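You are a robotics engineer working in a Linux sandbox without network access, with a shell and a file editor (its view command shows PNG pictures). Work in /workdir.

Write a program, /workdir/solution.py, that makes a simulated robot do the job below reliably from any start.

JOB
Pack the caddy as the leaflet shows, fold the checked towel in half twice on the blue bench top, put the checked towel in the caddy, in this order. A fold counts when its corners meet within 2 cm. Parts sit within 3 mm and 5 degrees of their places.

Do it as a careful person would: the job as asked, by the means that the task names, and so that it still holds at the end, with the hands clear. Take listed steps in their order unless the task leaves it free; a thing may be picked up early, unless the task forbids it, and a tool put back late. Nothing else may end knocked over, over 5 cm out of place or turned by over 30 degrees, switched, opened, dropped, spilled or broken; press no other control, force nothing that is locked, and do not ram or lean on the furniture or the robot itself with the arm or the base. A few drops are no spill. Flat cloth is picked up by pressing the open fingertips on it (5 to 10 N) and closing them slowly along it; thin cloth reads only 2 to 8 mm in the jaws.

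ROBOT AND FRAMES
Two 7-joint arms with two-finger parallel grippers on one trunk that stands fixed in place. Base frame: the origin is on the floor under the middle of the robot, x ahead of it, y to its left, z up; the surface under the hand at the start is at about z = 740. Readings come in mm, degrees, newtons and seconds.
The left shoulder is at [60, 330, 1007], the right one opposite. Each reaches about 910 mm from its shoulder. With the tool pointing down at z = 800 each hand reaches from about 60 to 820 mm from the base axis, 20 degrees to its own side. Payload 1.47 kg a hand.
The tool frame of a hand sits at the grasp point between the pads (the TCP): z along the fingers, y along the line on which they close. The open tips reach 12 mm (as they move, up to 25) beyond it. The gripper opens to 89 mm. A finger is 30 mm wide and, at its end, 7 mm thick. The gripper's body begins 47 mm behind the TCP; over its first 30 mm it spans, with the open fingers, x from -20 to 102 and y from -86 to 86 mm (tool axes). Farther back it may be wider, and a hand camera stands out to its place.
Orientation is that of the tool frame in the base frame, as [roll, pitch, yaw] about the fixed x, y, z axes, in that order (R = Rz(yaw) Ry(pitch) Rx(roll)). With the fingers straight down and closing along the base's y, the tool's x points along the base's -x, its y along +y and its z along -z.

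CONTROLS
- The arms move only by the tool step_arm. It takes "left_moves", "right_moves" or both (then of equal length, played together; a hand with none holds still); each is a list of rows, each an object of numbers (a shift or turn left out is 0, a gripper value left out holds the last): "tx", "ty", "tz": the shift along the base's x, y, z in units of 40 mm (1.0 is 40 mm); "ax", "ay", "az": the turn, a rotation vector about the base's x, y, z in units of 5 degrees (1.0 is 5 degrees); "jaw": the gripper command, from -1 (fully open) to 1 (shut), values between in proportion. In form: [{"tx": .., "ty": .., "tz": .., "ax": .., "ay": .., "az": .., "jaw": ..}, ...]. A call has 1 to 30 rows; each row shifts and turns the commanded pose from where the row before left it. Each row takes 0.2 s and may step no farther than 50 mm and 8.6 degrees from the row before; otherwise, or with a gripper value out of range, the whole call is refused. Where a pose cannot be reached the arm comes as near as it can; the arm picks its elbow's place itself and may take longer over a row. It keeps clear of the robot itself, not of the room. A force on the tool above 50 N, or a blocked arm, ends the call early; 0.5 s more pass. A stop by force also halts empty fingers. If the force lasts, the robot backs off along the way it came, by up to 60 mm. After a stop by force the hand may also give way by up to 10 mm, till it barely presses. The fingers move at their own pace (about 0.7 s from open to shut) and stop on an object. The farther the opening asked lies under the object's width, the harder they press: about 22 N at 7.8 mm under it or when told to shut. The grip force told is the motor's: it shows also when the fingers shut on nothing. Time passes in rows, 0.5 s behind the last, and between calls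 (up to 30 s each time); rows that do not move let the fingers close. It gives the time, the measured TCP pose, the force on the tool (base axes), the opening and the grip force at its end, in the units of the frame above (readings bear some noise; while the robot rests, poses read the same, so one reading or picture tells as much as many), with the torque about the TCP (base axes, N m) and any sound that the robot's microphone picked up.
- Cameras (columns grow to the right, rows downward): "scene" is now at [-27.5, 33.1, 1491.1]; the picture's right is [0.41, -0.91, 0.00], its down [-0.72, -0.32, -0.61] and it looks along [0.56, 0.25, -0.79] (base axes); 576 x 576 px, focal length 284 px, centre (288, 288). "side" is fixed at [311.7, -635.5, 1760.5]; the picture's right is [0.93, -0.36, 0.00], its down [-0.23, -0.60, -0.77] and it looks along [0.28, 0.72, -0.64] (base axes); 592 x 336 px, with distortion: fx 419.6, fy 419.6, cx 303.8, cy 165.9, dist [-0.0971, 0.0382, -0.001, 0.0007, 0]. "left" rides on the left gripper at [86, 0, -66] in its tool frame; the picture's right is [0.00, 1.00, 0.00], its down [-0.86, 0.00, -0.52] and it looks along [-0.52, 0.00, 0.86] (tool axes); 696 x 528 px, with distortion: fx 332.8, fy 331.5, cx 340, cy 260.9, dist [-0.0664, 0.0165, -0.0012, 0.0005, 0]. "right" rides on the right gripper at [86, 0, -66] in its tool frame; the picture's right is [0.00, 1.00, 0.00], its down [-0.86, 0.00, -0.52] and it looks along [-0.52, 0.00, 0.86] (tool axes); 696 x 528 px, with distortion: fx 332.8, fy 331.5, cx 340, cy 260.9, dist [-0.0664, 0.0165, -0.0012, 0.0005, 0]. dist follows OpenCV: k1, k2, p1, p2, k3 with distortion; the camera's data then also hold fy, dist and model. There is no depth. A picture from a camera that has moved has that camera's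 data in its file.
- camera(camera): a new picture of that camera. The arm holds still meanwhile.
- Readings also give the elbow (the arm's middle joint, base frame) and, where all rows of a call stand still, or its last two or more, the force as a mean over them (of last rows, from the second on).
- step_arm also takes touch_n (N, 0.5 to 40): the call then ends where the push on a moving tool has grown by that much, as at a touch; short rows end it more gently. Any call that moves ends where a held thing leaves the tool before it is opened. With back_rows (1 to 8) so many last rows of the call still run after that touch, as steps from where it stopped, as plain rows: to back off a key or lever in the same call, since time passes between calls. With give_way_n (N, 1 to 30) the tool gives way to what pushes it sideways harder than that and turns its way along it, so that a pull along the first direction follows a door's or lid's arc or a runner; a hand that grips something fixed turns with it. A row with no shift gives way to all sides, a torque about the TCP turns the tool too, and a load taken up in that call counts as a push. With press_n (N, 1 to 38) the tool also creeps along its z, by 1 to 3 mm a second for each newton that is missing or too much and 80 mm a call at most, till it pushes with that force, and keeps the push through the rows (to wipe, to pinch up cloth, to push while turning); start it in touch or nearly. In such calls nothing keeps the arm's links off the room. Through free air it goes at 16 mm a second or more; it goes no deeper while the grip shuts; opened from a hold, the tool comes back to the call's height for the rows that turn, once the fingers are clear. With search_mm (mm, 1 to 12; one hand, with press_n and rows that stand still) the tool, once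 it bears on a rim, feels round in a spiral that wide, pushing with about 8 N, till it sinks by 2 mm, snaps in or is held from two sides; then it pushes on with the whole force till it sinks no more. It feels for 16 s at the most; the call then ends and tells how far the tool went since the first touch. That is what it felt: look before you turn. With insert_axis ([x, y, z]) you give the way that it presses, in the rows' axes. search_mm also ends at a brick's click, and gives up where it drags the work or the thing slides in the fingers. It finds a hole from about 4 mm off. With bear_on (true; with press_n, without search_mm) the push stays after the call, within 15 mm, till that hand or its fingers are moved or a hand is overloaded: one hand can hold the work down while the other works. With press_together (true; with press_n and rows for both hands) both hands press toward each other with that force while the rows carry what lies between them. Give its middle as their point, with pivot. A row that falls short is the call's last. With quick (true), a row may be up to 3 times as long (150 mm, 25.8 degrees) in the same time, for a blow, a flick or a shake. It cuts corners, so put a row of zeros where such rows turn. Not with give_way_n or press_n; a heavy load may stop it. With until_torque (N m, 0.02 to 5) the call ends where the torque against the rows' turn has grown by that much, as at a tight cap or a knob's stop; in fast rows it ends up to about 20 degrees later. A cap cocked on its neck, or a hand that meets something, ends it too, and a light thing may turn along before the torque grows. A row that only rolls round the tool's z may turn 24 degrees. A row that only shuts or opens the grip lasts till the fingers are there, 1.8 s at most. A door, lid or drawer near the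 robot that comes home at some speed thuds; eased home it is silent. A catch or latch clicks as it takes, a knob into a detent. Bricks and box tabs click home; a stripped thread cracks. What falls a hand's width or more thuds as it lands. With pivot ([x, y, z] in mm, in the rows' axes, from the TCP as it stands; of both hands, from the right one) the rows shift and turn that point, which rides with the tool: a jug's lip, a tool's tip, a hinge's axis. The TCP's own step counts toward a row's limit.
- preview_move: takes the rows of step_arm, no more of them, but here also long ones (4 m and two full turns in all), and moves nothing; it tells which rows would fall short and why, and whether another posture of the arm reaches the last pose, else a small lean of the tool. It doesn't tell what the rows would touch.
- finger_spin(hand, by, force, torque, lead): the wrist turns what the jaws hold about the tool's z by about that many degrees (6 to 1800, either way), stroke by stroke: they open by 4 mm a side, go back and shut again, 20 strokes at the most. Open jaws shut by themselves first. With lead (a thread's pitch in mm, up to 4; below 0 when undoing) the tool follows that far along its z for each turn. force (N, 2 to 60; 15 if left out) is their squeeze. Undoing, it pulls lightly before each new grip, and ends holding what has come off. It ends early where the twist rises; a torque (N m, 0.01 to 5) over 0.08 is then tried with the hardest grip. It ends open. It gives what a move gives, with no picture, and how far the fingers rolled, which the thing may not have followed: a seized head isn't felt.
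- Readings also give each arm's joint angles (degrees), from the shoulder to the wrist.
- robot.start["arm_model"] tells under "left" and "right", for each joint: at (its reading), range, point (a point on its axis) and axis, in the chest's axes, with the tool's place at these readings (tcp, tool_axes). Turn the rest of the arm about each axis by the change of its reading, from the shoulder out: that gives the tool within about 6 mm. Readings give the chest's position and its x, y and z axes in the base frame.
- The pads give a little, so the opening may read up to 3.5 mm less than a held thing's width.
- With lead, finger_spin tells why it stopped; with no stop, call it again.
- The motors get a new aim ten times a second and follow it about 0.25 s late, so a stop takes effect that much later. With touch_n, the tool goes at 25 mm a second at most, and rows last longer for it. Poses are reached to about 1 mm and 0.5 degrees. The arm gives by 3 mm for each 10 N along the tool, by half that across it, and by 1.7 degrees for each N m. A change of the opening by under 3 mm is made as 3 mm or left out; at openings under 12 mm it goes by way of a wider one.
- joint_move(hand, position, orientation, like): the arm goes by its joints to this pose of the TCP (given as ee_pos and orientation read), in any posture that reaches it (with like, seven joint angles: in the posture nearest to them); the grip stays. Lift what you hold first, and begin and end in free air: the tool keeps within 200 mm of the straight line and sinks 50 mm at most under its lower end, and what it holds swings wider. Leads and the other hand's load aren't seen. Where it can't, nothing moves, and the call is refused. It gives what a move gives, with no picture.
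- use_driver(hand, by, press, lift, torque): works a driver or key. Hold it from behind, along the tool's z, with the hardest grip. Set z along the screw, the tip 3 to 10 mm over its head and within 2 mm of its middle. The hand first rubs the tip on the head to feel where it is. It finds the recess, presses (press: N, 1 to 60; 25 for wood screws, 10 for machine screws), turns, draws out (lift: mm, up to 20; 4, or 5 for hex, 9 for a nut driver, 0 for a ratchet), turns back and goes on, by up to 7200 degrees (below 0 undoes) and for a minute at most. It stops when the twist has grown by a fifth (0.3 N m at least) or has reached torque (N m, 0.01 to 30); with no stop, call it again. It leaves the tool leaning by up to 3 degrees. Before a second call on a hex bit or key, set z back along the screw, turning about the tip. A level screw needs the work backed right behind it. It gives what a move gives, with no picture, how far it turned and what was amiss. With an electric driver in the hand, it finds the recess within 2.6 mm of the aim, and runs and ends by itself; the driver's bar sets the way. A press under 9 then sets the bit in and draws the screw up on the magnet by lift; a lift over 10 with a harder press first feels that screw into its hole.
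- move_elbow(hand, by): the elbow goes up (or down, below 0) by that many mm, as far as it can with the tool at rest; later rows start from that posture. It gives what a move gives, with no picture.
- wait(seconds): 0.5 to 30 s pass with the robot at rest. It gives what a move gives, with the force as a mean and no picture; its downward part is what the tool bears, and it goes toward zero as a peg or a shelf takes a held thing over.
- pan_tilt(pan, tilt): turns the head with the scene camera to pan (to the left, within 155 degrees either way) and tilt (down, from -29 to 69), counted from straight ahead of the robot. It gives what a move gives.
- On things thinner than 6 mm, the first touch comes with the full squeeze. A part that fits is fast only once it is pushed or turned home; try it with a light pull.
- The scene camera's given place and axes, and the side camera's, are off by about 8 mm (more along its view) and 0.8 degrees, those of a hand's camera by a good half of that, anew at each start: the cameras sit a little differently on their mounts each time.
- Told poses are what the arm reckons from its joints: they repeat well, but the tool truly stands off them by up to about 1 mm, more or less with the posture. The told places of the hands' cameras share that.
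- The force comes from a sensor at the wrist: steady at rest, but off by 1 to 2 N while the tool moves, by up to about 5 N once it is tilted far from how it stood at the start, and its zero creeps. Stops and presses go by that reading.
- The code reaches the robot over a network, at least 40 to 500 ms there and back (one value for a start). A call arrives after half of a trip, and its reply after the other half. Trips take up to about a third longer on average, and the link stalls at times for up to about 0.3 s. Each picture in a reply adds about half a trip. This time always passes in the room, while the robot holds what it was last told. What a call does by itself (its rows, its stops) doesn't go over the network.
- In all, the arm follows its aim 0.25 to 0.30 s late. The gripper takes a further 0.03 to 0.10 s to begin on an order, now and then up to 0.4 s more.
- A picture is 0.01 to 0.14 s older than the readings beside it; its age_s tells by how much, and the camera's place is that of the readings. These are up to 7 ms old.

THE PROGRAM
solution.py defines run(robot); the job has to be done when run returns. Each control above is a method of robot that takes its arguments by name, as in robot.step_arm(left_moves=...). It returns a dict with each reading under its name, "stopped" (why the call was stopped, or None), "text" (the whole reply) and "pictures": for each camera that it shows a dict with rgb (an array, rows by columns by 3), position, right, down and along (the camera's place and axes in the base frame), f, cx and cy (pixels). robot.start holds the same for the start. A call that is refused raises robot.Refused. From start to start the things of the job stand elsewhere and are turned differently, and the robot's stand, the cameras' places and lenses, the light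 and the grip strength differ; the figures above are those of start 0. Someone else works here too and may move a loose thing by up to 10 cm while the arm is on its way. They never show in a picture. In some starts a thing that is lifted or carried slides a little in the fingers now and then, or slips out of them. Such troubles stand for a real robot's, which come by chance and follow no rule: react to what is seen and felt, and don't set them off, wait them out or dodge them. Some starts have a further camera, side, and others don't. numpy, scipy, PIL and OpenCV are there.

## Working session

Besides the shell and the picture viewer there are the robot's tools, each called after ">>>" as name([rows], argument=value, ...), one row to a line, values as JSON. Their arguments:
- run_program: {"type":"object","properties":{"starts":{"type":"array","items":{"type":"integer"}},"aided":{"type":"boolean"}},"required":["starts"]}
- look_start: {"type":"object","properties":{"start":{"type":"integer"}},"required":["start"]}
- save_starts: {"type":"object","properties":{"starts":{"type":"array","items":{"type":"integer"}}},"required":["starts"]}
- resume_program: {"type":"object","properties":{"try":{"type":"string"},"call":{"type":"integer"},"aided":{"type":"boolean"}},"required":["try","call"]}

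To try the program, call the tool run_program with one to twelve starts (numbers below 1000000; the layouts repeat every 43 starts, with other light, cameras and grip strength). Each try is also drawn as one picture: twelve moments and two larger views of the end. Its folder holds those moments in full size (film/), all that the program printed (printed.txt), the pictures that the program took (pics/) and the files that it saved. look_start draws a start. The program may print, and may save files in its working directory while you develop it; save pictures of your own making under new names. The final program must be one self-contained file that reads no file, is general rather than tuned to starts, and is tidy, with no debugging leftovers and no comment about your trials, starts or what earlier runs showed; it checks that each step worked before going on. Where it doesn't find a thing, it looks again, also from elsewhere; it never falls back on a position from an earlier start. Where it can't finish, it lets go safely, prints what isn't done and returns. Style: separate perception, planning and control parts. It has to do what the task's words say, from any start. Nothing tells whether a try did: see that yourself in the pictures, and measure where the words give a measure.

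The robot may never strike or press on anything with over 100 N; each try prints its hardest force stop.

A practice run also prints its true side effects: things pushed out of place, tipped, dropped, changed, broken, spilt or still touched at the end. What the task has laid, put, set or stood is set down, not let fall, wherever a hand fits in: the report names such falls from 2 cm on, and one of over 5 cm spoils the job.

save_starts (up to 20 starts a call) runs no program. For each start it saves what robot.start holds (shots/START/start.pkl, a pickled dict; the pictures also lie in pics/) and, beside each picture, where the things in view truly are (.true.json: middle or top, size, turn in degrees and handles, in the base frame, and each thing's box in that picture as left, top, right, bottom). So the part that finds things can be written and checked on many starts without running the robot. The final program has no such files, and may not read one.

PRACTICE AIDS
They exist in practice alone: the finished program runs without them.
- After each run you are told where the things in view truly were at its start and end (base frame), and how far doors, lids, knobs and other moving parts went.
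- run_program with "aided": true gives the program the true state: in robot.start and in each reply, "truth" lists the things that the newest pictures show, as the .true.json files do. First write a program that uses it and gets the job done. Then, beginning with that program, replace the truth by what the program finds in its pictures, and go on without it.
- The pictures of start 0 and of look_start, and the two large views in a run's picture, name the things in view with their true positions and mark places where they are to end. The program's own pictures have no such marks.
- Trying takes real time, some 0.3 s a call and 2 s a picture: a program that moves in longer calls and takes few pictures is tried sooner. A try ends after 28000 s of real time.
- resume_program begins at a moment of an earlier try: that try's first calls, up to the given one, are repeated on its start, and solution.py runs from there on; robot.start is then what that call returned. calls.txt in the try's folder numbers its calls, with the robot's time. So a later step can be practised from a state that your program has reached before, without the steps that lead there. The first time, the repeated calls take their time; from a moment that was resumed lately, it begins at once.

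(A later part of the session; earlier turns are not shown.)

```bash
cd /workdir; cat src/c_plan.py
```

```text
# ======================================================================================
# Planning
# ======================================================================================

def hand_points(opening):
    """Points on the fingers, the gripper, its camera and the wrist, in the tool frame."""
    outline = finger_outline(opening)
    along = np.concatenate([np.linspace(a, b, 5)[:-1] for a, b in zip(outline, outline[1:])])
    pad = [(15, opening / 2, tip_reach(opening) - back) for back in (0, 13, 26, 39)]
    fingers = [(across * x, side * y, z) for x, y, z in [*along, *pad] for across in (-1, -.5, 0, .5, 1) for side in (-1, 1)]
    wrist = [(*(heading(angle) * radius), z) for angle in range(0, 360, 24)
             for z, radius in ((-125, 42), (-150, 46), (-180, 48), (-210, 55), (-250, 65), (-300, 65))]
    return np.concatenate([fingers, wrist, box_points((-22, -50, -120), (22, 50, -47), 15),
                           box_points((-56, -20, -120), (-30, 20, -77), 14), box_points((20, -24, -112), (76, 24, -84), 19),
                           box_points((74, -46, -98), (112, 46, -57), 14)])


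@dataclass
class Scene:
    """What is known of the bench, and how much room there is over it."""
    corner: np.ndarray = None
    caddy: Frame = None
    leaflet: Frame = None
    towel: Cloth = None
    loose: dict = field(default_factory=dict)
    packed: list = field(default_factory=list)

    @property
    def parts(self):
        return [*self.loose.values(), *(seated(kind, self.caddy) for kind in self.packed)]

    def without(self, kind):
        return replace(self, loose={other: part for other, part in self.loose.items() if other != kind})

    def spots(self, spacing):
        """A grid over the bench, with the height of what a part would rest on."""
        grid = np.stack(np.meshgrid(*(np.arange(low, low + size, spacing) for low, size in zip(self.corner, BENCH_SIZE))), -1)
        spots = at_height(grid.reshape(-1, 2), 0.0)
        if self.towel:
            spots[np.all(np.abs(self.towel.frame.to_local(spots)) < self.towel.size / 2, 1), 2] = TOWEL_Z
        local = self.caddy.to_local(spots)
        inside = np.all(np.abs(local) < CADDY_HALF, 1)
        spots[inside, 2] = np.where(local[inside, 1] > BLOCK_FROM_Y, BLOCK_Z, FLOOR_Z)
        local = self.leaflet.to_local(spots)
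        return spots[(local[:, 0] < 0) | (np.abs(local[:, 1]) > LEAFLET_HALF_WIDTH)]

    def room(self, points):
        """The distance from each point to the nearest thing that stands on the bench, or to the walls behind it."""
        z = points[..., 2]
        gaps = [np.full(z.shape, 200.0)]

        def prism(outside, top):
            gaps.append(np.hypot(np.maximum(outside, 0), np.maximum(z - top, 0)))

        def beyond(local, middle, half):
            return np.linalg.norm(np.maximum(np.abs(local - middle) - half, 0), axis=-1)

        if self.corner is not None:
            gaps.append(np.min(self.corner + BENCH_SIZE + GAP_TO_WALLS - points[..., :2], -1).clip(0))
        for part in self.parts:
            if not part.lying:
                distance = np.linalg.norm(points[..., :2] - part.middle[:2], axis=-1)
                for bottom, top, lower, upper, _ in part.kind.sections:
                    prism(distance - max(lower, upper), part.foot[2] + max(bottom * part.axis[2], top * part.axis[2]))
            else:
                local = Frame(*part.middle[:2], bearing(part.axis)).to_local(points)
                prism(beyond(local, 0, (part.kind.height / 2, part.kind.radius)), part.points[:, 2].max())
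        if self.caddy:
            local = self.caddy.to_local(points)
            inside = np.min(np.array(TRAY_HALF) - np.abs(local - TRAY_MIDDLE), axis=-1)
            prism(np.maximum(beyond(local, 0, CADDY_HALF), inside), np.where(local[..., 1] < BLOCK_FROM_Y + 2, WALL_Z, BLOCK_Z))
            peg = next(kind.seat for kind in KINDS if kind.on_peg)
            prism(np.linalg.norm(local - peg, axis=-1) - PEG_RADIUS, PEG_Z)
        if self.leaflet:
            local = self.leaflet.to_local(points)
            front = np.clip(z, 0, LEAFLET_HEIGHT) * LEAFLET_LEAN / LEAFLET_HEIGHT
            outside = np.hypot(np.maximum(np.maximum(0.89 * (front - local[..., 0]), local[..., 0] - LEAFLET_DEPTH), 0),
                               np.maximum(np.abs(local[..., 1]) - LEAFLET_HALF_WIDTH, 0))
            prism(outside - 10, LEAFLET_HEIGHT + 10)
        if self.towel:
            prism(beyond(self.towel.frame.to_local(points), 0, self.towel.size / 2), 3)
        return np.min(gaps, 0)

    def clearance(self, poses, points, spare=0):
        """For each pose, the least room left round points of the tool frame; those within spare of the
        TCP's own plane may come 6 mm nearer. The wrist's joint hangs below a hand that is tilted far."""
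        placed = np.array([pose[:3] + points @ axes_of(pose).T for pose in poses])
        near = points[:, 2] > -spare
        room = self.room(placed)
        room = np.minimum(np.where(near & (room > 1.5), room + 6 * (placed[..., 2] > BLOCK_Z), room),
                          np.where(near, 200, placed[..., 2]))
        wrists = np.array([pose[:3] + axes_of(pose) @ WRIST_IN_HAND for pose in poses])
        wrist_room = np.minimum(self.room(wrists), wrists[:, 2]) - WRIST_RADIUS
        return np.minimum(room.min(1), np.where(np.array(poses)[:, 4] > 40, wrist_room, np.inf))


def nearby(spots, point, reach):
    return spots[np.linalg.norm(spots[:, :2] - point[:2], axis=1) < reach]


def reach_to_spare(hand, pose):
    """How much longer the arm is than the pose needs; below zero it is out of reach."""
    along = axes_of(pose)[:, 2]
    to_shoulder = SHOULDER[hand] - (pose[:3] + WRIST_IN_HAND[2] * along)
    axial = to_shoulder @ along
    stretch = np.hypot(axial, length(to_shoulder - axial * along) + WRIST_IN_HAND[0])
    return min(640 - stretch, stretch - 170)


def outward(hand, point):
    """The azimuth at which the wrist's last joint is in the middle of its range."""
    return bearing(np.asarray(point)[:2] - SHOULDER[hand][:2])


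def look_pose(target, azimuth, tilt, distance):
    """The pose from which the hand's camera sees the target a little above the picture's middle."""
    pose = pose_of(0, 0, 0, azimuth, tilt)
    pose[:3] = target - axes_of(pose) @ (CAMERA_IN_HAND + distance * np.array([-0.36, 0, 0.933]))
    return pose


def plan_looks(scene, point, turns, distance, tilts=21):
    """For each turn from the arm's own direction, the nearest pose in reach that looks down on the point."""
    poses = []
    for turn, tilt in np.broadcast(turns, tilts):
        choices = (look_pose(point, outward("left", point) + turn * share, tilt + more, distance)
                   for share in (1, 0.7, 0.4) for more in (0, 12, 24, 36))
        poses += islice((pose for pose in choices if reach_to_spare("left", pose) > 0
                         and scene.clearance([pose], hand_points(FULL_OPENING))[0] > 20), 1)
    return poses


def along_part(part, azimuth):
    """The nearest azimuth that has the fingers on both sides of a lying part."""
    return azimuth + (bearing(part.axis) - azimuth + 90) % 180 - 90 if part.lying else azimuth


def holding_pose(part, azimuth, tilt):
    """The pose that has the part between the pads, 12 mm from their tips. The fingers' lowest corner is at
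    a standing part's tip height, or under a lying part's axis."""
    kind, lean = part.kind, np.radians(tilt)
    corner = 12 * np.cos(lean) + 15 * abs(np.sin(lean))
    tips = max(3.5, kind.radius - 15) if part.lying else kind.tip_height
    pose = pose_of(*part.waist[:2], part.ground + tips + corner, along_part(part, azimuth), tilt)
    pose[:3] -= axes_of(pose)[:, 2] * (tip_reach(2 * kind.grip_radius) - 12)
    return pose


def pressing_pose(part, azimuth, tilt, roll):
    """The pose that has the fingertips, one radius apart, astride a lying part or on top of a standing one."""
    kind = part.kind
    height, short = (kind.radius, 0.87 * kind.grip_radius) if part.lying else (kind.height, 0)
    pose = pose_of(*part.waist[:2], part.ground + height + 15 * abs(np.sin(np.radians(tilt))), along_part(part, azimuth), tilt, roll)
    pose[:3] -= axes_of(pose)[:, 2] * (tip_reach(kind.grip_radius) + short)
    return pose


def resting_pose(part, grasp, spot, azimuth, lean=0):
    """The pose, at this azimuth, that rests the part which is held at grasp on a spot, leaning toward the azimuth:
    by 0 it stands, by 90 either way it lies and by 180 it is upside down."""
    in_hand = part.axis @ axes_of(grasp)
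    pose = pose_of(0, 0, 0, azimuth, wrap(np.degrees(np.arctan2(in_hand[0], -in_hand[2])) - lean))
    turned = part.carried(grasp, pose)
    pose[:3] = spot - at_height(turned.middle, turned.ground)
    return pose


def approach_opening(kind):
    return 2 * kind.grip_radius + 18


def release_opening(kind):
    return 2 * kind.grip_radius + 9


def headroom(part):
    """How far the hand rises from a grasp to be well clear of the part."""
    return 2 * part.kind.radius + 30 if part.lying else part.kind.height - part.kind.tip_height + 22


def rank_poses(scene, poses, opening, rise, margin=4):
    """The left hand's poses that are in reach, also rise higher, and clear of the scene, as (score, pose), best first."""
    poses = [pose for pose in poses if abs(pose[3] - outward("left", pose)) < 160
             and min(reach_to_spare("left", pose), reach_to_spare("left", shifted(pose, z=rise))) > 0]
    if not poses:
        return []
    room = scene.clearance(poses, hand_points(opening), spare=1)
    scored = [(min(gap, 16) - 0.02 * abs(pose[3] - outward("left", pose)) + 0.05 * min(reach_to_spare("left", pose), 60)
               - max(0.1 * pose[4], -0.4 * pose[4]), pose) for gap, pose in zip(room, poses) if gap > margin]
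    return sorted(scored, key=lambda item: -item[0])


def azimuths(point, step=10):
    return outward("left", point) + np.arange(-140, 141, step)


def azimuths_at(part):
    return outward("left", part.middle) + np.array([-180, 0, 180]) if part.lying else azimuths(part.foot)


def rank_grasps(scene, part, tilt):
    others = scene.without(part.kind)
    if part.lying or part.ground > 0:
        others = replace(others, towel=None)
    return rank_poses(others, [holding_pose(part, azimuth, tilt) for azimuth in azimuths_at(part)], approach_opening(part.kind), 90)


@dataclass(frozen=True)
class Transfer:
    """A way to move a part: it is grasped, and rested on a spot as resting_pose has it."""
    score: float
    part: Part
    grasp: np.ndarray
    spot: np.ndarray
    azimuth: float
    lean: float


def plan_transfers(scene, part, spots, leans=(0,)):
    """The ways to rest a part on one of the spots, best first. One that is laid down points along the arm."""
    plans = []
    for tilt, lean in product((0, 15, 30, 42, 52, 60, 68, -15, -25), leans):
        for (score, grasp), spot in product(rank_grasps(scene, part, tilt)[:2], spots):
            choices = outward("left", spot) + np.arange(-30, 31, 15) if abs(lean) == 90 else azimuths(spot)
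            if -45 < resting_pose(part, grasp, spot, 0, lean)[4] < 80:
                poses = [resting_pose(part, grasp, spot, azimuth, lean) for azimuth in choices]
                plans += [Transfer(score + more, part, grasp, spot, release[3], lean) for more, release
                          in rank_poses(scene.without(part.kind), poses, release_opening(part.kind), 110)[:2]]
    return sorted(plans, key=lambda plan: -plan.score)


@dataclass(frozen=True)
class Drag:
    """A way to move a part that cannot be grasped: it is pressed on and dragged by shift."""
    score: float
    part: Part
    press: np.ndarray
    shift: np.ndarray


def plan_drags(scene, part):
    """The ways to drag a part to where it can be grasped, best first."""
    others = replace(scene.without(part.kind), towel=None)
    rolls = (0, -14, 14, -28, 28) if part.lying else (0,)
    presses = [pressing_pose(part, *angles) for angles in product(azimuths_at(part), (0, 20, 40, -20), rolls)]
    presses = sorted(rank_poses(others, presses, part.kind.grip_radius, 50, 2), key=lambda item: 0.2 * abs(item[1][5]) - item[0])
    body, shares = part.points[part.points[:, 2] > part.ground + 4], np.linspace(0, 1, 9)
    plans = []
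    for spot in nearby(scene.spots(16), part.middle, 110):
        shift = at_height(spot - part.middle, 0)
        touching = np.sum(others.room(body + shares[:, None, None] * shift) < 2, 1)
        if abs(spot[2] - part.ground) > 3 or np.any(spot[:2] < scene.corner + 50) or touching.max() > touching[0] or touching[-1]:
            continue
        ways = (press for _, press in presses[:6] if reach_to_spare("left", shifted(press, *shift)) > 0
                and others.clearance([shifted(press, *shift * share) for share in shares], hand_points(part.kind.grip_radius)).min() > 1)
        for press in islice(ways, 1):
            grasps = [score for tilt in (0, 30) for score, _ in rank_grasps(scene, replace(part, foot=part.foot + shift), tilt)]
            if grasps:
                plans.append(Drag(max(grasps) - 0.06 * length(shift) - 8 * (spot[2] == TOWEL_Z), part, press, shift))
    return sorted(plans, key=lambda plan: -plan.score)


def plan_setting_aside(scene, part, grasp):
    """The pose that rests the part which is held at grasp on a free spot, upright if that can be."""
    for lean in (0, 90, -90):
        poses = [resting_pose(part, grasp, spot, azimuth, lean) for spot in free_spots(scene) for azimuth in azimuths(spot, 20)]
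        for _, pose in rank_poses(scene, [pose for pose in poses if -45 < pose[4] < 80], release_opening(part.kind), 110):
            return pose
    raise Trouble("there is no free spot")


def free_spots(scene, count=3):
    """Roomy places within easy reach where a part can wait, well apart from each other."""
    spots = scene.spots(20)
    spots = spots[(spots[:, 2] < FLOOR_Z) & np.all(spots[:, :2] > scene.corner + 70, 1)]
    scores = np.minimum(replace(scene, towel=None).room(at_height(spots, 15)), 130) - 15 * (spots[:, 2] > 0)
    scores -= 0.4 * np.abs(np.linalg.norm(spots[:, :2] - SHOULDER["left"][:2], axis=1) - 470)
    if scene.towel:
        inside = np.min(scene.towel.size / 2 - np.abs(scene.towel.frame.to_local(spots)), 1)
        scores[(inside > -40) & (inside < 70)] = -np.inf
    chosen = []
    for _ in range(count):
        chosen.append(spots[np.argmax(scores)])
        scores[np.linalg.norm(spots - chosen[-1], axis=1) < 90] = -np.inf
    return chosen


def plan_packing(scene, kind):
    """The ways to make the next move toward packing a kind: its part into its seat; or else to a free spot,
    as near to upright as can be; or else a neighbour out of its way; or else a drag into the open."""
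    part = scene.loose[kind]
    plans = plan_transfers(scene, part, [seated(kind, scene.caddy).foot])
    for leans in ((0,), (90, -90), (180,)):
        plans = plans or plan_transfers(scene, part, free_spots(scene), leans)
    for other in sorted(scene.without(kind).loose.values(), key=lambda other: length(other.middle - part.middle)):
        if not plans and any(rank_grasps(scene.without(other.kind), part, tilt) for tilt in (0, 30, 52)):
            plans = plan_transfers(scene, other, free_spots(scene), (0, 90, -90, 180) if other.lean > 45 else (0,))
    return plans or plan_drags(scene, part)


def plan_route(scene, hand, start, goal, points, lowest, margin=18):
    """Poses that lead up from start, across and down to goal, with the points of the tool frame at
    least at the height lowest and clear of the scene while they cross."""
    def floor(pose):
        return lowest - (points @ axes_of(pose)[2]).min()

    def raised(pose, z):
        """The pose as near to that height as is in reach."""
        steps = [shifted(pose, z=rise) for rise in np.linspace(max(z - pose[2], 0), 0, 12)]
        return next((step for step in steps if reach_to_spare(hand, step) > 0), pose)

    def drawn_in(pose, pull):
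        return shifted(pose, *-heading(outward(hand, pose)) * np.clip(length(pose[:2] - SHOULDER[hand][:2]) - 340, 0, pull))

    level = max(floor(start + (goal - start) * share) for share in np.linspace(0, 1, 5))
    routes = []
    for extra, pull in product((0, 30, 60, 100, 150, 200), (0, 70, 150, 230)):
        stations = (start, drawn_in(start, pull), drawn_in(goal, pull), goal)
        routes.append((extra + 0.7 * pull, [raised(pose, level + extra) for pose in stations]))
    best_cost, best = np.inf, None
    for cost, crossing in sorted(routes, key=lambda route: route[0]):
        if cost >= best_cost:
            break
        poses = crossing[:1] + [pose for a, b in zip(crossing, crossing[1:]) for pose in between(a, b, 25, 12)]
        if min(reach_to_spare(hand, pose) for pose in poses) < -4:
            continue
        room = scene.clearance(poses, points).min()
        cost += 25 * max(margin - room, 0) + 5 * max(0, *(floor(pose) - pose[2] for pose in poses))
        if room > 4 and cost < best_cost:
            best_cost, best = cost, crossing
    if best is None:
        raise Trouble("there is no free way for the hand")
    return best + [goal]


def tips_at(point, z, azimuth, roll=0.0):
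    """The pose that has the shut fingertips at this place."""
    pose = pose_of(*point[:2], z, azimuth, 0, roll)
    pose[:3] -= axes_of(pose)[:, 2] * TIP_LENGTH
    return pose


def plan_first_fold(towel, corner):
    """Both hands pinch the towel's middle line near its ends and lift it, so that the halves hang side by side,
    and lay them down with the right end over the bench's edge. Gives the paths of both hands by stage."""
    left, right = towel.corners[2:].mean(0), towel.corners[:2].mean(0)
    half = length(left - right) / 2 - 25
    start = np.array([*(left + right) / 2, bearing(left - right) - 90])
    goal = np.array([max(corner[0] + 125, 359), corner[1] - OVERHANG + half + 25, 0])

    def paths(stations):
        return {hand: [tips_at(place[:2] + side * half * heading(place[2] + 90), z, place[2] - side * 90) for place, z in stations]
                for hand, side in SIDE.items()}

    def along(stations):
        return paths([(goal + (x, 0, 0), z) for x, z in stations])

    return {"approach": paths([(start, 100), (start, 14)]), "touch": paths([(start, -16)]), "peel": paths([(start, 30)]),
            "lift": paths([(place, 160) for place in np.linspace(start, goal + (60, 0, 0), 5)]),
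            "lay": along([(75, 135), (55, 105), (-35, 20), (-75, 8)]), "leave": along([(-115, 10), (-115, 150)])}


def plan_second_fold(strip, corner):
    """The right hand takes the strip's overhanging end and turns it over onto the other end. Gives its paths by stage."""
    right, left = strip.frame.to_base([(0, -strip.size[1] / 2), (0, strip.size[1] / 2)])
    start = np.array([right[0], corner[1] - 1.5])
    way = unit(left - right)
    goal = left - way * (start[1] - right[1] + 11)
    turns = np.linspace(0, np.pi, 25)[1:]

    def roll_in_reach(point, rolls):
        return next((roll for roll in rolls if reach_to_spare("right", tips_at(point, 12, 0, roll)) > 8), rolls[-1])

    last_roll = roll_in_reach(goal, range(-12, 7, 2))
    return {"approach": [tips_at(start - (0, 56), 60, 0, 60), tips_at(start - (0, 46), 10, 0, 60)], "grasp": [tips_at(start, 0, 0, 60)],
            "fold": [tips_at(start + (goal - start) * (1 - np.cos(turn)) / 2, 85 * np.sin(turn) + 12 * turn / np.pi, 0,
                             60 + (last_roll - 60) * turn / np.pi) for turn in turns],
            "leave": [tips_at(goal + way * 35, 12, 0, roll_in_reach(goal + way * 35, range(-6, 19, 2))), tips_at(goal + way * 20, 100, 0, 8)]}


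def plan_packet_grasp(packet, corner):
    """The left hand takes the folded towel's loose end, which hangs over the bench's near edge, toward the side
    with the four corners, which keeps them together. Gives its paths by stage."""
    def path(stations):
        return [tips_at((corner[0] + x, packet.frame.y + TOWARD_CORNERS), z, -90, roll) for x, z, roll in stations]

    return {"approach": path([(64, 150, 0), (0, 90, 36), (-16, 50, 45), (-16, 3, 48)]), "grasp": path([(-1, 0, 54)]),
            "lift": path([(9, 40, 45), (64, 130, 22), (124, 215, 0)])}


def plan_packet_laying(scene, hanging):
    """The paths, by stage, that lay the hanging towel along the caddy's tray, the same side up as before."""
    middle, plans = scene.caddy.to_base(TRAY_MIDDLE), []
    ahead = outward("left", middle)
    for way in (scene.caddy.yaw, scene.caddy.yaw + 180):
        azimuth, lane = ahead + wrap(way + 90 - ahead), Frame(*middle, way)

        def path(stations):
            return [tips_at(lane.to_base((along, 4 - TOWARD_CORNERS)), FLOOR_Z + z, azimuth, roll) for along, z, roll in stations]

        curve = [(-98 + 164 * gone, 14 + (hanging - 14) * high, 5 + 10 * min(1, 1.5 * high))
                 for gone, high in ((0, 1.05), (0.22, 0.9), (0.47, 0.7), (0.73, 0.42), (0.88, 0.2), (1, 0))]
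        plan = {"hover": path([(-98, hanging + 45, 15)]), "lay": path(curve), "leave": path([(88, 16, 0), (92, 36, 0), (92, 110, 0)])}
        poses = sum(plan.values(), [])
        spare = min(reach_to_spare("left", pose) for pose in poses)
        room = scene.clearance(poses, hand_points(30), spare=1).min()
        if spare > 0 and abs(azimuth - ahead) < 150:
            plans.append((min(spare, 30) + 4 * min(room, 12) - 0.1 * abs(azimuth - ahead) - 8 * np.cos(np.radians(way - ahead)), plan))
    if not plans:
        raise Trouble("the tray is out of reach")
    return max(plans, key=lambda plan: plan[0])[1]
```

```bash
cd /workdir; sed -n 1,290p src/e_job.py
```

```text
# ======================================================================================
# The job: keeping the scene up to date
# ======================================================================================

LEFT_REST, RIGHT_REST = pose_of(400, 330, 330), pose_of(330, -480, 300, -20)
OVERVIEW = (pose_of(400, 620, 345, 25, 36), pose_of(450, 300, 325, 0, 40), pose_of(430, 20, 325, -15, 36),
            pose_of(350, 170, 300, -10, 15))
OTHER_OVERVIEW = (pose_of(420, 60, 260, -70, 20), pose_of(600, 60, 240, -20, 42), pose_of(600, 300, 330, 10, 42),
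                  pose_of(400, 400, 270, 70, 15), pose_of(370, 720, 330, 60, 25))
SURE, LIKELY = 0.72, 0.5


class Lookout:
    """Carries the left hand's camera round and keeps the scene up to date with what it sees."""

    def __init__(self, hands):
        self.hands, self.scene = hands, Scene()
        self.mount, self.gains = None, np.ones(3)

    def look(self):
        hands = self.hands
        return View(hands.picture(), hands.pose("left"), hands.opening("left"), hands.level, self.mount, self.gains)

    def travel(self, goal, points, lowest, **options):
        """Takes the left hand over everything to goal, by way of its rest if the arm has to unwind."""
        hands = self.hands

        def follow_route(goal, slack):
            hands.move("left", *plan_route(self.scene, "left", hands.pose("left"), goal, points, lowest), slack=slack, **options)

        if hands.winding("left") < WOUND:
            follow_route(goal, np.inf)
            if hands.is_at("left", goal) and hands.winding("left") < STUCK:
                return
        follow_route(LEFT_REST, 9)
        hands.unwind("left")
        follow_route(goal, 1)

    def go(self, goal, opening):
        """Travels with the empty hand."""
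        self.travel(goal, hand_points(opening), 125, opening=opening)

    def look_from(self, poses):
        """Pictures from those of the poses that the hand gets to."""
        views = []
        for pose in poses:
            try:
                self.go(pose, FULL_OPENING)
            except Trouble:
                continue
            views.append(self.look())
        if not views:
            raise Trouble("the camera could not be brought into place")
        return views

    def look_down_on(self, point, turns, distance, tilts=21):
        """Pictures of a point from above, at about these turns from the arm's own direction."""
        return self.look_from(plan_looks(self.scene, point, turns, distance, tilts))

    def survey(self):
        """Finds the things of the job, and the camera's place on the hand."""
        scene, views = self.scene, []
        for poses in (OVERVIEW, OTHER_OVERVIEW, OVERVIEW):
            views += self.look_from(poses)
            self.gains[:] = white_balance(views[1:3] or views)
            try:
                self.calibrate(views)
            except Trouble as trouble:
                print(f"Looking again: {trouble}.")
                views = views if self.mount is None else []
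                continue
            scene.corner = find_bench_corner(views)
            if scene.corner is not None:
                break
        else:
            raise Trouble("the bench and the caddy were not found")
        outline = find_towel(views, WORK_MIDDLE, 420, TOWEL_Z)
        scene.towel = None if outline is None else Cloth.around(outline, 0)
        self.find_parts(views, KINDS, scene.spots(4))

    def calibrate(self, views):
        """Finds the leaflet and the caddy, and then the camera's mount from several sides of the caddy."""
        scene = self.scene
        score, scene.leaflet = find_leaflet(views)
        if score < 0.35:
            raise Trouble("the leaflet was not found")
        _, rough = outline_caddy(views, WORK_MIDDLE + (-100, 330), 300, range(0, 180, 3))
        nearest = min(views, key=lambda view: length(view.position[:2] - rough.origin))
        scene.caddy, _, mount, quality = max((fit_caddy([nearest], Scene(caddy=replace(rough, yaw=rough.yaw + turn)),
                                                        (20, 14, 10, 6, 4), np.zeros(6)) for turn in (0, 180)), key=lambda fit: fit[3])
        if quality < 0.5:
            raise Trouble("the caddy was not found")
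        block = at_height(scene.caddy.to_base((0, 90)), BLOCK_Z)
        close = [nearest] + self.look_down_on(block, (95, 0, -95), 230, tilts=(0, 35, 0))
        for spans in ((20, 14, 10, 6), (6, 4, 3, 2)):
            scene.caddy, rise, mount, quality = fit_caddy(close, scene, spans, mount)
            for view in views + close:
                view.calibrate(mount)
        if quality < 0.6:
            raise Trouble("the pictures of the caddy do not agree")
        self.mount = mount
        if abs(rise) > 4:
            self.hands.level += rise
            raise Trouble("the bench is at another height")

    def find_parts(self, views, kinds, spots, enough=SURE, least=LIKELY):
        """Looks for loose parts at the spots. The plain white one comes last, as labels look like it."""
        scene = self.scene
        for kind in sorted(kinds, key=lambda kind: kind.mark[0] == "white"):
            scene.loose.pop(kind, None)
            sights = sights_of(views, scene.parts)
            rating, part = search_part(sights, kind, spots, 1)
            if rating < enough:
                for stance, doubt in [(0, 0.0)] + [(-1, 0.08)] * kind.stands_on_head:
                    other_rating, other = search_part(sights, kind, spots, stance)
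                    if other_rating - doubt > rating:
                        rating, part = other_rating, other
            if rating > least:
                scene.loose[kind] = part

    def search_for(self, kind, near=None):
        """Looks for a part that has gone missing: round a place, then all over the bench, then from elsewhere.
        Tells whether it was found."""
        rounds = [(OVERVIEW, np.inf), (OTHER_OVERVIEW, np.inf)]
        if near is not None:
            rounds.insert(0, (plan_looks(self.scene, at_height(near, 20), (35, -35), 300), 200))
        for poses, reach in filter(lambda item: item[0], rounds):
            views = self.look_from(poses)
            self.follow_caddy(views)
            self.note_packed(views, [kind])
            if kind not in self.scene.packed:
                spots = self.scene.spots(4)
                self.find_parts(views, [kind], spots if reach == np.inf else nearby(spots, near, reach), enough=np.inf)
            if kind in self.scene.packed or kind in self.scene.loose:
                return True
        return False

    def follow_caddy(self, views, held=None):
        """Finds the caddy at or near its last place. Tells whether it did."""
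        scene = replace(self.scene, loose={**self.scene.loose, **({held.kind: held} if held else {})})
        fits = [fit_caddy(views, scene, (10, 5, 3, 2))]
        if fits[0][3] < 0.7:
            _, rough = outline_caddy(views, scene.caddy.origin, 130, scene.caddy.yaw + np.arange(-45, 46, 3))
            fits.append(fit_caddy(views, replace(scene, caddy=rough), (16, 10, 5, 3, 2)))
        caddy, _, _, quality = max(fits, key=lambda fit: fit[3])
        found = quality > (0.36 if length(caddy.origin - scene.caddy.origin) < 8 else 0.45)
        if found:
            self.scene.caddy = caddy
        return found

    def follow_parts(self, views):
        """Looks again for the loose parts that should show in the pictures and do not."""
        scene = self.scene
        for kind, part in list(scene.loose.items()):
            sights = sights_of(views, scene.without(kind).parts, part.middle)
            if share_in_sight(sights, part) > 0.7 and refine_part(sights, part)[0] < 0.4:
                self.find_parts(views, [kind], nearby(scene.spots(4), part.middle, 150), enough=np.inf, least=SURE)

    def note_packed(self, views, kinds):
        """Notes for each of the kinds whether it sits in its seat, rather than over it or elsewhere."""
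        scene = self.scene
        for kind in kinds:
            part = seated(kind, scene.caddy)
            sights = sights_of(views, [other for other in scene.parts if other.kind != kind], part.middle)
            rating, found = refine_part(sights, part, BLOCK_Z)
            perched = refine_part(sights, Part(kind, part.foot + UP * (BLOCK_Z - FLOOR_Z)), BLOCK_Z)[0]
            sits = rating > max(0.4, perched - 0.03) and length(found.foot - part.foot) < 4.5
            scene.packed[:] = [other for other in scene.packed if other != kind]
            if sits:
                scene.packed.append(kind)
                scene.loose.pop(kind, None)

    def measure_towel(self, near, yaw, z=4.0):
        """The rectangle round the towel, from pictures that show all of it; looks all over the bench if need be."""
        for _ in range(3):
            ahead = outward("left", near)
            views = self.look_down_on(at_height(near - 30 * heading(0), z), [np.clip(-ahead, -50, 50)], 400)
            outline = find_towel(views, near, 330, z)
            if outline is None:
                outline = find_towel(self.look_from(OVERVIEW), WORK_MIDDLE, 520, z)
                if outline is None:
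                    break
            elif shows_all_round(views, outline, z):
                return Cloth.around(outline, yaw)
            else:
                near = Cloth.around(outline, yaw).frame.origin
                views += self.look_down_on(at_height(near, z), (-60, 60), 400)
                outline = find_towel(views, near, 330, z)
                if shows_all_round(views, outline, z):
                    return Cloth.around(outline, yaw)
            near = Cloth.around(outline, yaw).frame.origin
        raise Trouble("the towel is not to be seen as a whole")


# ======================================================================================
# The job: packing
# ======================================================================================

class Packer:
    """Brings the parts into their seats with the left hand. The held part is as it was with the hand at grasp."""

    def __init__(self, hands, lookout):
        self.hands, self.lookout, self.scene = hands, lookout, lookout.scene
        self.last_seen = {}
        self.part = self.grasp = None

    def pack_all(self):
        """Packs the parts in the leaflet's order, and then checks them all together."""
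        for _ in range(2):
            for kind in KINDS:
                self.pack(kind)
            views = self.lookout.look_down_on(at_height(self.scene.caddy.to_base((0, 95)), BLOCK_Z), (35, -35), 300)
            self.lookout.follow_caddy(views)
            self.lookout.note_packed(views, KINDS)
            if len(self.scene.packed) == len(KINDS):
                return

    def pack(self, kind):
        failures = 0
        for _ in range(16):
            if kind in self.scene.packed or failures > 5:
                return
            try:
                if kind in self.scene.loose:
                    self.last_seen[kind] = self.scene.loose[kind].middle
                    plans = plan_packing(self.scene, kind)
                    if not plans:
                        del self.scene.loose[kind]
                        raise Trouble("there is no way to move it")
                    plan = plans[failures // 2 * 3 % len(plans)]
                    (self.drag if isinstance(plan, Drag) else self.transfer)(plan)
                elif not self.lookout.search_for(kind, self.last_seen.pop(kind, None)):
                    print(f"The {kind.name} is nowhere to be seen.")
                    return
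            except Trouble as trouble:
                print(f"Packing the {kind.name}: {trouble}.")
                failures += 1
                self.hands.put_down("left")

    def transfer(self, plan):
        """Moves a part, unless it turns out to be elsewhere than planned."""
        hands, lookout, kind = self.hands, self.lookout, plan.part.kind
        into_seat = length(plan.spot - seated(kind, self.scene.caddy).foot) < 1
        part = self.approach(plan.part, plan.grasp, approach_opening(kind))
        if part is None:
            return
        self.take(part, holding_pose(part, *plan.grasp[3:5]))
        try:
            if not into_seat:
                self.set_down(resting_pose(self.part, self.grasp, plan.spot, plan.azimuth, plan.lean))
            elif not self.seat(plan.azimuth):
                self.set_down(plan_setting_aside(self.scene, self.part, self.grasp))
                raise Trouble("it did not go into its seat")
        finally:
            part = self.part.carried(self.grasp, hands.pose("left"))
            self.last_seen[kind] = part.middle
        hands.grip(["left"], [release_opening(kind)] * 3)
        hands.move("left", shifted(hands.pose("left"), z=headroom(part) + 10), step=20)
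        views = [lookout.look()]
        if into_seat:
            lookout.follow_caddy(views, seated(kind, self.scene.caddy))
            lookout.note_packed(views, [kind])

    def drag(self, plan):
        """Presses on a part and drags it, unless it turns out to be elsewhere than planned."""
        hands, kind = self.hands, plan.part.kind
        part = self.approach(plan.part, plan.press, kind.grip_radius)
        if part is None:
            return
        press = pressing_pose(part, *plan.press[3:])
        del self.scene.loose[kind]
        hands.move("left", shifted(press, z=15), step=15)
        if not hands.feel("left", shifted(press, z=-9), 1.5, step=2.5) or hands.pose("left")[2] > press[2] + 6:
            raise Trouble("the fingers did not come down on it")
        hands.slide("left", pose_of(*plan.shift), 3)
        hands.move("left", shifted(hands.pose("left"), z=45), step=10)
        self.last_seen[kind] = part.middle + plan.shift

    def approach(self, part, pose, opening):
        """Hovers over the part and looks at it closely. Gives the part, if it is where it was thought to be."""
        scene, lookout, kind = self.scene, self.lookout, part.kind
        lookout.go(shifted(pose, z=headroom(part)), opening)
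        views = [lookout.look()]
        before = dict(scene.loose)
        lookout.follow_parts(views)
        rating, found = refine_part(sights_of(views, scene.without(kind).parts, part.middle), scene.loose.get(kind, part))
        self.last_seen[kind] = part.middle
        if rating < 0.4:
            scene.loose.pop(kind, None)
            return None
```

```bash
cd /workdir; sed -n 290,540p src/e_job.py; cat dev/wrapdev.py; cat dev/dragtest.py
```

```text
            return None
        scene.loose[kind] = found
        unchanged = all(length(other.foot - before[other.kind].foot) < 9 for other in scene.loose.values())
        return found if unchanged and found.lying == part.lying else None

    def take(self, part, grasp):
        """Goes down round the part and grasps it, which centres it between the pads."""
        hands, kind = self.hands, part.kind
        del self.scene.loose[kind]
        hands.move("left", shifted(grasp, z=headroom(part) - 8), step=15)
        if hands.feel("left", grasp, 6) and hands.pose("left")[2] > grasp[2] + 4:
            raise Trouble("the fingers met something on their way down")
        hands.shut(["left"], approach_opening(kind) - 5, 2 * kind.grip_radius - 5, 5)
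        if not -7 < hands.opening("left") - 2 * kind.grip_radius < 4:
            raise Trouble("the fingers did not close on it")
        self.grasp = hands.pose("left")
        closing = axes_of(self.grasp)[:, 1]
        self.part = Part(kind, part.foot + closing * ((self.grasp[:3] - part.foot) @ closing), part.axis)

    def carry(self, goal):
        """Takes the held part to the pose goal, low but with room for it to slide down in the fingers."""
        hands, part = self.hands, self.part
        body = np.concatenate([part.points, part.points - UP * 12])
        points = np.concatenate([hand_points(hands.opening("left")), (body - self.grasp[:3]) @ axes_of(self.grasp)])
        self.lookout.travel(goal, points, 18, step=30)
        if not hands.holds("left"):
            raise Trouble("it slipped out")

    def sight_caddy(self):
        """Looks past the held part for the caddy. Tells whether it was seen."""
        view = self.lookout.look()
        return self.lookout.follow_caddy([view], self.part.carried(self.grasp, view.pose))

    def seat(self, azimuth):
        """Brings the held part over its seat and pushes it home. Tells whether it went in."""
        hands, scene, kind = self.hands, self.scene, self.part.kind
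        depth, radii = BLOCK_Z - FLOOR_Z, [6, 9]

        def seated_pose(azimuth):
            return resting_pose(self.part, self.grasp, seated(kind, scene.caddy).foot, azimuth)

        for _ in range(5):
            expected = scene.caddy.to_base(kind.seat)
            for height in (35, 125):
                self.carry(shifted(seated_pose(azimuth), z=depth + height))
                if self.sight_caddy():
                    break
            else:
                return False
            if length(scene.caddy.to_base(kind.seat) - expected) > 12:
                ranked = rank_poses(scene, map(seated_pose, azimuths(expected)), release_opening(kind), 110)
                azimuth = ranked[0][1][3] if ranked else azimuth
                continue
            home, radius = seated_pose(azimuth), radii.pop(0)
            hands.move("left", shifted(home, z=depth + 25), step=15)
            hands.feel("left", shifted(home, z=-8), 3, step=3)
            if 2 < hands.pose("left")[2] - home[2] < depth - 4:
                hands.feel("left", shifted(home, z=-8), 7, step=3)
            if hands.pose("left")[2] > home[2] + 9:
                hands.push_home("left", radius)
            if not hands.holds("left"):
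                raise Trouble("it slipped out")
            if hands.pose("left")[2] < home[2] + 9:
                return True
            if not radii:
                break
        return False

    def set_down(self, pose):
        """Brings the held part over a resting pose and lowers it till it rests."""
        self.carry(shifted(pose, z=25))
        self.hands.feel("left", shifted(pose, z=-10), 3, step=3)


# ======================================================================================
# The job: the towel
# ======================================================================================

class Folder:
    """Folds the towel with both hands and lays it in the tray."""

    def __init__(self, hands, lookout):
        self.hands, self.lookout, self.scene = hands, lookout, lookout.scene
        self.towel = self.scene.towel
        self.flat_size = None

    def measure(self, near, yaw, z=4.0):
        self.towel = self.lookout.measure_towel(np.asarray(near)[:2], yaw, z)
        return self.towel

    def rest_right_hand(self):
        pose = self.hands.pose("right")
        self.hands.move("right", pose_of(pose[0], pose[1] - 60, max(pose[2], 200), pose[3]), RIGHT_REST, opening=FULL_OPENING)
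        if self.hands.winding("right") > WOUND:
            self.hands.unwind("right")

    def fold_once(self):
        hands, scene = self.hands, self.scene
        for _ in range(4):
            flat = self.measure(self.towel.frame.origin if self.towel else WORK_MIDDLE, 0, TOWEL_Z)
            self.flat_size = flat.size if self.flat_size is None else self.flat_size
            plan = plan_first_fold(flat, scene.corner)
            self.lookout.go(shifted(plan["approach"]["left"][0], z=60), 52)
            hands.move("right", shifted(plan["approach"]["right"][0], y=-60, z=100), opening=52)
            hands.move_both(plan["approach"])
            for hand in SIDE:
                hands.feel(hand, plan["touch"][hand][0], 3, step=2.5)
            hands.grip(SIDE, [52, 52, 52, *range(47, 13, -5), 0, 0, 0, 0], press_n=7)
            if self.both_hold() and not hands.play(hands.rows(plan["peel"], 10, 8)) and self.both_hold():
                break
            print("The towel was not pinched with both hands; trying again.")
            hands.play(hands.rows({hand: [shifted(path[-1], z=-8)] for hand, path in plan["approach"].items()}, 10, 8))
            hands.grip(SIDE, [20, 35, 52])
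            hands.move_both({hand: path[:1] for hand, path in plan["approach"].items()})
            self.rest_right_hand()
        else:
            raise Trouble("the towel could not be pinched")
        hands.move_both(plan["lift"], step=22, settle=3)
        hands.move_both(plan["lay"], step=15)
        hands.grip(SIDE, [15, 30])
        hands.move_both(plan["leave"], step=15)
        self.rest_right_hand()
        strip = self.measure(scene.corner + (175, self.flat_size[1] / 2 - OVERHANG), 0)
        self.check_fold(strip.size, self.flat_size / (2, 1), (9, 17))

    def both_hold(self):
        return all(1.2 < self.hands.opening(hand) < 9 for hand in SIDE)

    @staticmethod
    def check_fold(size, expected, allowed):
        if np.any(size - expected > allowed) or np.any(size - expected < -20):
            raise Trouble(f"the folded towel measures {size.round()} mm instead of {expected.round()}")

    def fold_again(self):
        hands, corner = self.hands, self.scene.corner
        for _ in range(4):
            strip = self.towel
            error = strip.frame.y - strip.size[1] / 2 - (corner[1] - OVERHANG)
            if abs(error) > 8 or abs(strip.frame.yaw) > 4:
                self.slide(strip.frame.origin - (0, error), 0)
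                continue
            plan = plan_second_fold(strip, corner)
            self.lookout.go(pose_of(330, corner[1] + 520, 260, -60), FULL_OPENING)
            hands.move("right", shifted(plan["approach"][0], z=80), *plan["approach"], opening=55)
            hands.move("right", *plan["grasp"], step=10)
            hands.shut(["right"], 47, 10, 8)
            if 1.2 < hands.opening("right") < 14:
                break
            print("The strip's end was not grasped; trying again.")
            hands.grip(["right"], [25, 40, 55])
            hands.move("right", *plan["approach"][::-1], step=15)
            self.rest_right_hand()
            self.measure(strip.frame.origin, 0)
        else:
            raise Trouble("the strip's end could not be grasped")
        hands.move("right", *plan["fold"], step=25)
        hands.grip(["right"], [15, 30])
        hands.move("right", *plan["leave"], step=15)
        self.rest_right_hand()
        packet = self.measure(strip.frame.to_base((0, strip.size[1] / 4)), 90)
        self.check_fold(packet.size, self.flat_size[::-1] / 2, (6, 15))

    def slide(self, place, yaw):
        """Presses on the towel with spread fingertips and slides it to a place and a yaw."""
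        hands, frame = self.hands, self.towel.frame
        turn = float(np.clip(wrap(yaw - frame.yaw), -110, 110))
        azimuth = -60 - turn / 2
        azimuth += (frame.yaw - azimuth + 90) % 180 - 90
        self.lookout.go(tips_at(frame.origin, 17, azimuth), 80)
        hands.feel("left", tips_at(frame.origin, -14, azimuth), 2, step=2.5)
        hands.slide("left", pose_of(*(place - frame.origin), 0, turn), 5)
        hands.move("left", shifted(hands.pose("left"), z=50))
        self.measure(place, frame.yaw + turn)

    def bring_to_edge(self):
        """Slides the folded towel till its loose end hangs over the bench's near edge."""
        corner = self.scene.corner
        for _ in range(5):
            frame, size = self.towel.frame, self.towel.size
            place = np.array([corner[0] - OVERHANG + size[0] / 2, max(60, corner[1] + 105)])
            turn = abs(wrap(180 - frame.yaw))
            if turn < 3 and abs(frame.x - place[0]) < 4 and abs(frame.y - place[1]) < 40:
                return
            self.slide(place + (60 * (turn > 20), 0), 180)
        raise Trouble("the towel could not be slid to the bench's edge")

    def put_in_caddy(self):
        hands, scene, lookout = self.hands, self.scene, self.lookout
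        if not lookout.follow_caddy(lookout.look_down_on(at_height(scene.caddy.origin, BLOCK_Z), [0], 330)):
            lookout.follow_caddy(lookout.look_from(OVERVIEW))
        hanging = self.towel.size[0] - OVERHANG + 2
        laying = plan_packet_laying(scene, hanging)
        for _ in range(3):
            self.bring_to_edge()
            plan = plan_packet_grasp(self.towel, scene.corner)
            lookout.go(plan["approach"][0], 55)
            hands.move("left", *plan["approach"][1:])
            hands.move("left", *plan["grasp"], step=10)
            hands.shut(["left"], 47, 10, 8)
            if 3 < hands.opening("left") < 16:
                break
            print("The folded towel was not grasped; trying again.")
            hands.grip(["left"], [25, 40, 55])
            hands.move("left", *plan["approach"][::-1], step=15)
            self.measure(self.towel.frame.origin, 180)
        else:
            raise Trouble("the folded towel could not be grasped")
        hands.move("left", *plan["lift"], step=20)
        towel = box_points((TOWARD_CORNERS - 90, -20, TIP_LENGTH), (TOWARD_CORNERS + 72, 20, TIP_LENGTH + hanging + 10), 20)
        points = np.concatenate([hand_points(5), towel])
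        upright = laying["hover"][0] * (1, 1, 1, 1, 1, 0) + pose_of(0, 0, 12)
        hands.move("left", *plan_route(scene, "left", hands.pose("left"), upright, points, 50), step=30)
        hands.move("left", *laying["hover"], settle=4)
        hands.move("left", *laying["lay"], step=18)
        hands.grip(["left"], [15, 30])
        hands.move("left", *laying["leave"], step=12)
        self.check_in_tray()

    def check_in_tray(self):
        caddy = self.scene.caddy
        packet = self.measure(caddy.to_base(TRAY_MIDDLE), caddy.yaw, FLOOR_Z + 5)
        if np.any(np.abs(caddy.to_local(packet.corners) - TRAY_MIDDLE) > np.add(TRAY_HALF, 6)):
            raise Trouble("the towel is not wholly in the tray")
        self.check_fold(packet.size, self.flat_size[::-1] / 2, (20, 22))


def run(robot):
    hands = Hands(robot)
    lookout = Lookout(hands)
    to_do = ["the first fold", "the second fold", "putting the towel in the caddy"]
    try:
        start = {hand: hands.pose(hand) for hand in SIDE}
        hands.move_both({hand: [pose_of(*pose[:2], max(pose[2], 310), *pose[3:])] for hand, pose in start.items()})
        hands.move("right", pose_of(*RIGHT_REST[:3], start["right"][3]), RIGHT_REST)
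        lookout.survey()
        Packer(hands, lookout).pack_all()
        folder = Folder(hands, lookout)
        lookout.scene.towel = None
        for step in (folder.fold_once, folder.fold_again, folder.put_in_caddy):
            step()
            to_do.pop(0)
    except Trouble as trouble:
        print(f"Giving up: {trouble}.")
        for hand in SIDE:
            hands.put_down(hand)
    to_do[:0] = [f"packing the {kind.name}" for kind in KINDS if kind not in lookout.scene.packed]
    print("Not done: " + ", ".join(to_do) + "." if to_do else "The job is done.")


# ---------------------------------------------------------------- development logging
import pickle, time, traceback, builtins
_f=open('log.txt','w'); LOG=[]; _H=[None]
def log(*a): builtins.print('%6.1f'%(_H[0].state['t'] if _H[0] else 0),*a,file=_f,flush=True)
def print(*a): log('PRINT',*a); builtins.print(*[str(x)[:160] for x in a])
def _r(x):
    if isinstance(x,Part): return '%s@%s%s'%(x.kind.name[:4],x.foot.round(1).tolist(),'' if x.lean<.5 else ' ax%s'%x.axis.round(2).tolist())
    if isinstance(x,Frame): return 'F(%.1f,%.1f,%.1f)'%(x.x,x.y,x.yaw)
    if isinstance(x,Cloth): return 'Cloth(%s,%s)'%(_r(x.frame),x.size.round().tolist())
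    if isinstance(x,Transfer): return _r((x.part,x.grasp,x.spot,x.azimuth,x.lean))
    if isinstance(x,Drag): return _r((x.part,x.press,x.shift))
    if isinstance(x,Kind): return x.name
    if isinstance(x,np.ndarray): return str(x.round(1).tolist()) if x.size<9 else '[..]'
    if isinstance(x,(float,np.floating)): return '%.2f'%x
    if isinstance(x,(tuple,list)): return '('+' '.join(_r(i) for i in x[:8])+')'
    if isinstance(x,(int,str,bool,np.bool_)) or x is None: return str(x)
    return '.'
_depth=[0]
def _trace(owner,name,args=True,quiet=False):
    f=getattr(owner,name) if owner else globals()[name]
    def g(*a,**k):
        if owner: log('>',name,_r(a[1:]) if args else '')
        _depth[0]+=quiet
        try: r=f(*a,**k)
        finally: _depth[0]-=quiet
        if r is not None and not _depth[0]: log('  ',name,_r(r) )
        return r
    setattr(owner,name,g) if owner else globals().__setitem__(name,g)
for n in ('fit_caddy','outline_caddy','find_leaflet','find_bench_corner','refine_part','shows_all_round'): _trace(None,n,quiet=n=='refine_part')
_trace(Hands,'unwind')
_trace(None,'search_part',quiet=True)
for n in ('search_for','follow_parts','note_packed','measure_towel'): _trace(Lookout,n)
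for n in ('transfer','drag','take','seat','set_down'): _trace(Packer,n)
for n in ('fold_once','fold_again','slide','put_in_caddy'): _trace(Folder,n)
_play=Hands.play
def play(self,rows,**o):
    _H[0]=self; r=_play(self,rows,**o); s=self.state
    for h in rows: log('   .',h[0],len(rows[h]),*o.items(),self.pose(h).round(1).tolist(),'F',s[h+'_contact_force'],'w',s[h+'_grip_width'],s[h+'_gripper_force'],'q',np.round(s[h+'_joint angles']).astype(int).tolist(),'E',np.round(s[h+'_elbow']).astype(int).tolist(),(r or '')[:90])
    return r
Hands.play=play
def picture(self):
    r=self.robot.camera(camera='left'); p=dict(r['pictures']['left']); p.pop('rgb')
    tag=[f.name for f in traceback.extract_stack() if f.name in('run','survey','calibrate','approach','sight_caddy','transfer','search_for','pack_all','fold_once','fold_again','slide','put_in_caddy','check_in_tray')][-1]
    LOG.append(dict(tag=tag,pic=p,pose=self.pose('left'),w=self.opening('left'),truth=r.get('truth'),mount=_L[0].mount,gains=_L[0].gains,t=self.state['t'])); pickle.dump(LOG,open('log.pkl','wb')); log('PIC',len(LOG)-1,tag)
    return r['pictures']['left']
Hands.picture=picture
_L=[None]; _init=Lookout.__init__
def _i(self,h): _init(self,h); _L[0]=self
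Lookout.__init__=_i
_run=run
def run(robot):
    try: _run(robot)
    except Exception as e: log(traceback.format_exc()); builtins.print('EXC',repr(e)[:200],[f.name for f in traceback.extract_tb(e.__traceback__)][-3:])


# experiment: lay parts next to the caddy's wall, then let the normal packing recover them
def _corner_part(packer,kind,where):
    hands,lookout,scene=packer.hands,packer.lookout,packer.scene
    part=scene.loose[kind]; c=scene.caddy; r=kind.radius
    lie=kind.height>30
    if where=='tray': sides=[((s*(TRAY_HALF[0]-r-17),TRAY_MIDDLE[1]+(0 if lie else -42)),(s*16,0 if lie else -20),90) for s in(1,-1)]; z=FLOOR_Z
    else: sides=[((s*(CADDY_HALF[0]+r+40),-40),(-s*38,0),90) for s in(1,-1)]+[((0,s*(CADDY_HALF[1]+r+40)),(0,-s*38),0) for s in(1,-1)]; z=0
    for tilt in (42,52,60,30,68,0):
      for _,grasp in rank_grasps(scene,part,tilt)[:2]:
        for loc,push,along in sides:
          spot=at_height(c.to_base(loc),z)
          if np.any(spot[:2]<scene.corner+60): continue
          for az,lean in product((c.yaw+along+k*180 for k in range(-3,3)),(90,-90) if lie else (0,)):
            pose=resting_pose(part,grasp,spot,az,lean)
            if not -45<pose[4]<60: continue
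            if not rank_poses(replace(scene.without(kind),towel=None),[pose],release_opening(kind),110,2): continue
            packer.transfer(Transfer(0,part,grasp,spot,az,lean))
            lookout.search_for(kind,spot); p=scene.loose[kind]; shift=at_height(np.array(push)@c.axes,0)
            o=replace(scene.without(kind),towel=None)
            P=[pressing_pose(p,*a) for a in product(azimuths_at(p),(0,20),(0,-14,14,-28,28) if lie else (0,))]
            P=[q for _,q in rank_poses(o,P,kind.grip_radius,50,2) if o.clearance([shifted(q,*shift)],hand_points(kind.grip_radius))[0]>.5]
            if P: packer.drag(Drag(0,p,P[0],shift))
            print('cornered',kind.name,where,len(P)); return
    print('could not corner',kind.name)
def _run(robot):
    hands=Hands(robot); lookout=Lookout(hands)
    start={hand:hands.pose(hand) for hand in SIDE}
    hands.move_both({hand:[pose_of(*pose[:2],max(pose[2],310),*pose[3:])] for hand,pose in start.items()})
    hands.move("right",pose_of(*RIGHT_REST[:3],start["right"][3]),RIGHT_REST)
    lookout.survey(); packer=Packer(hands,lookout)
    for i,kind in enumerate(KINDS):
        try: _corner_part(packer,kind,'tray' if i in(0,3,6) else 'wall')
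        except Exception as e: print('corner failed',kind.name,repr(e)[:80]); hands.put_down('left')
        packer.pack(kind)
    print('packed',len(lookout.scene.packed))
```

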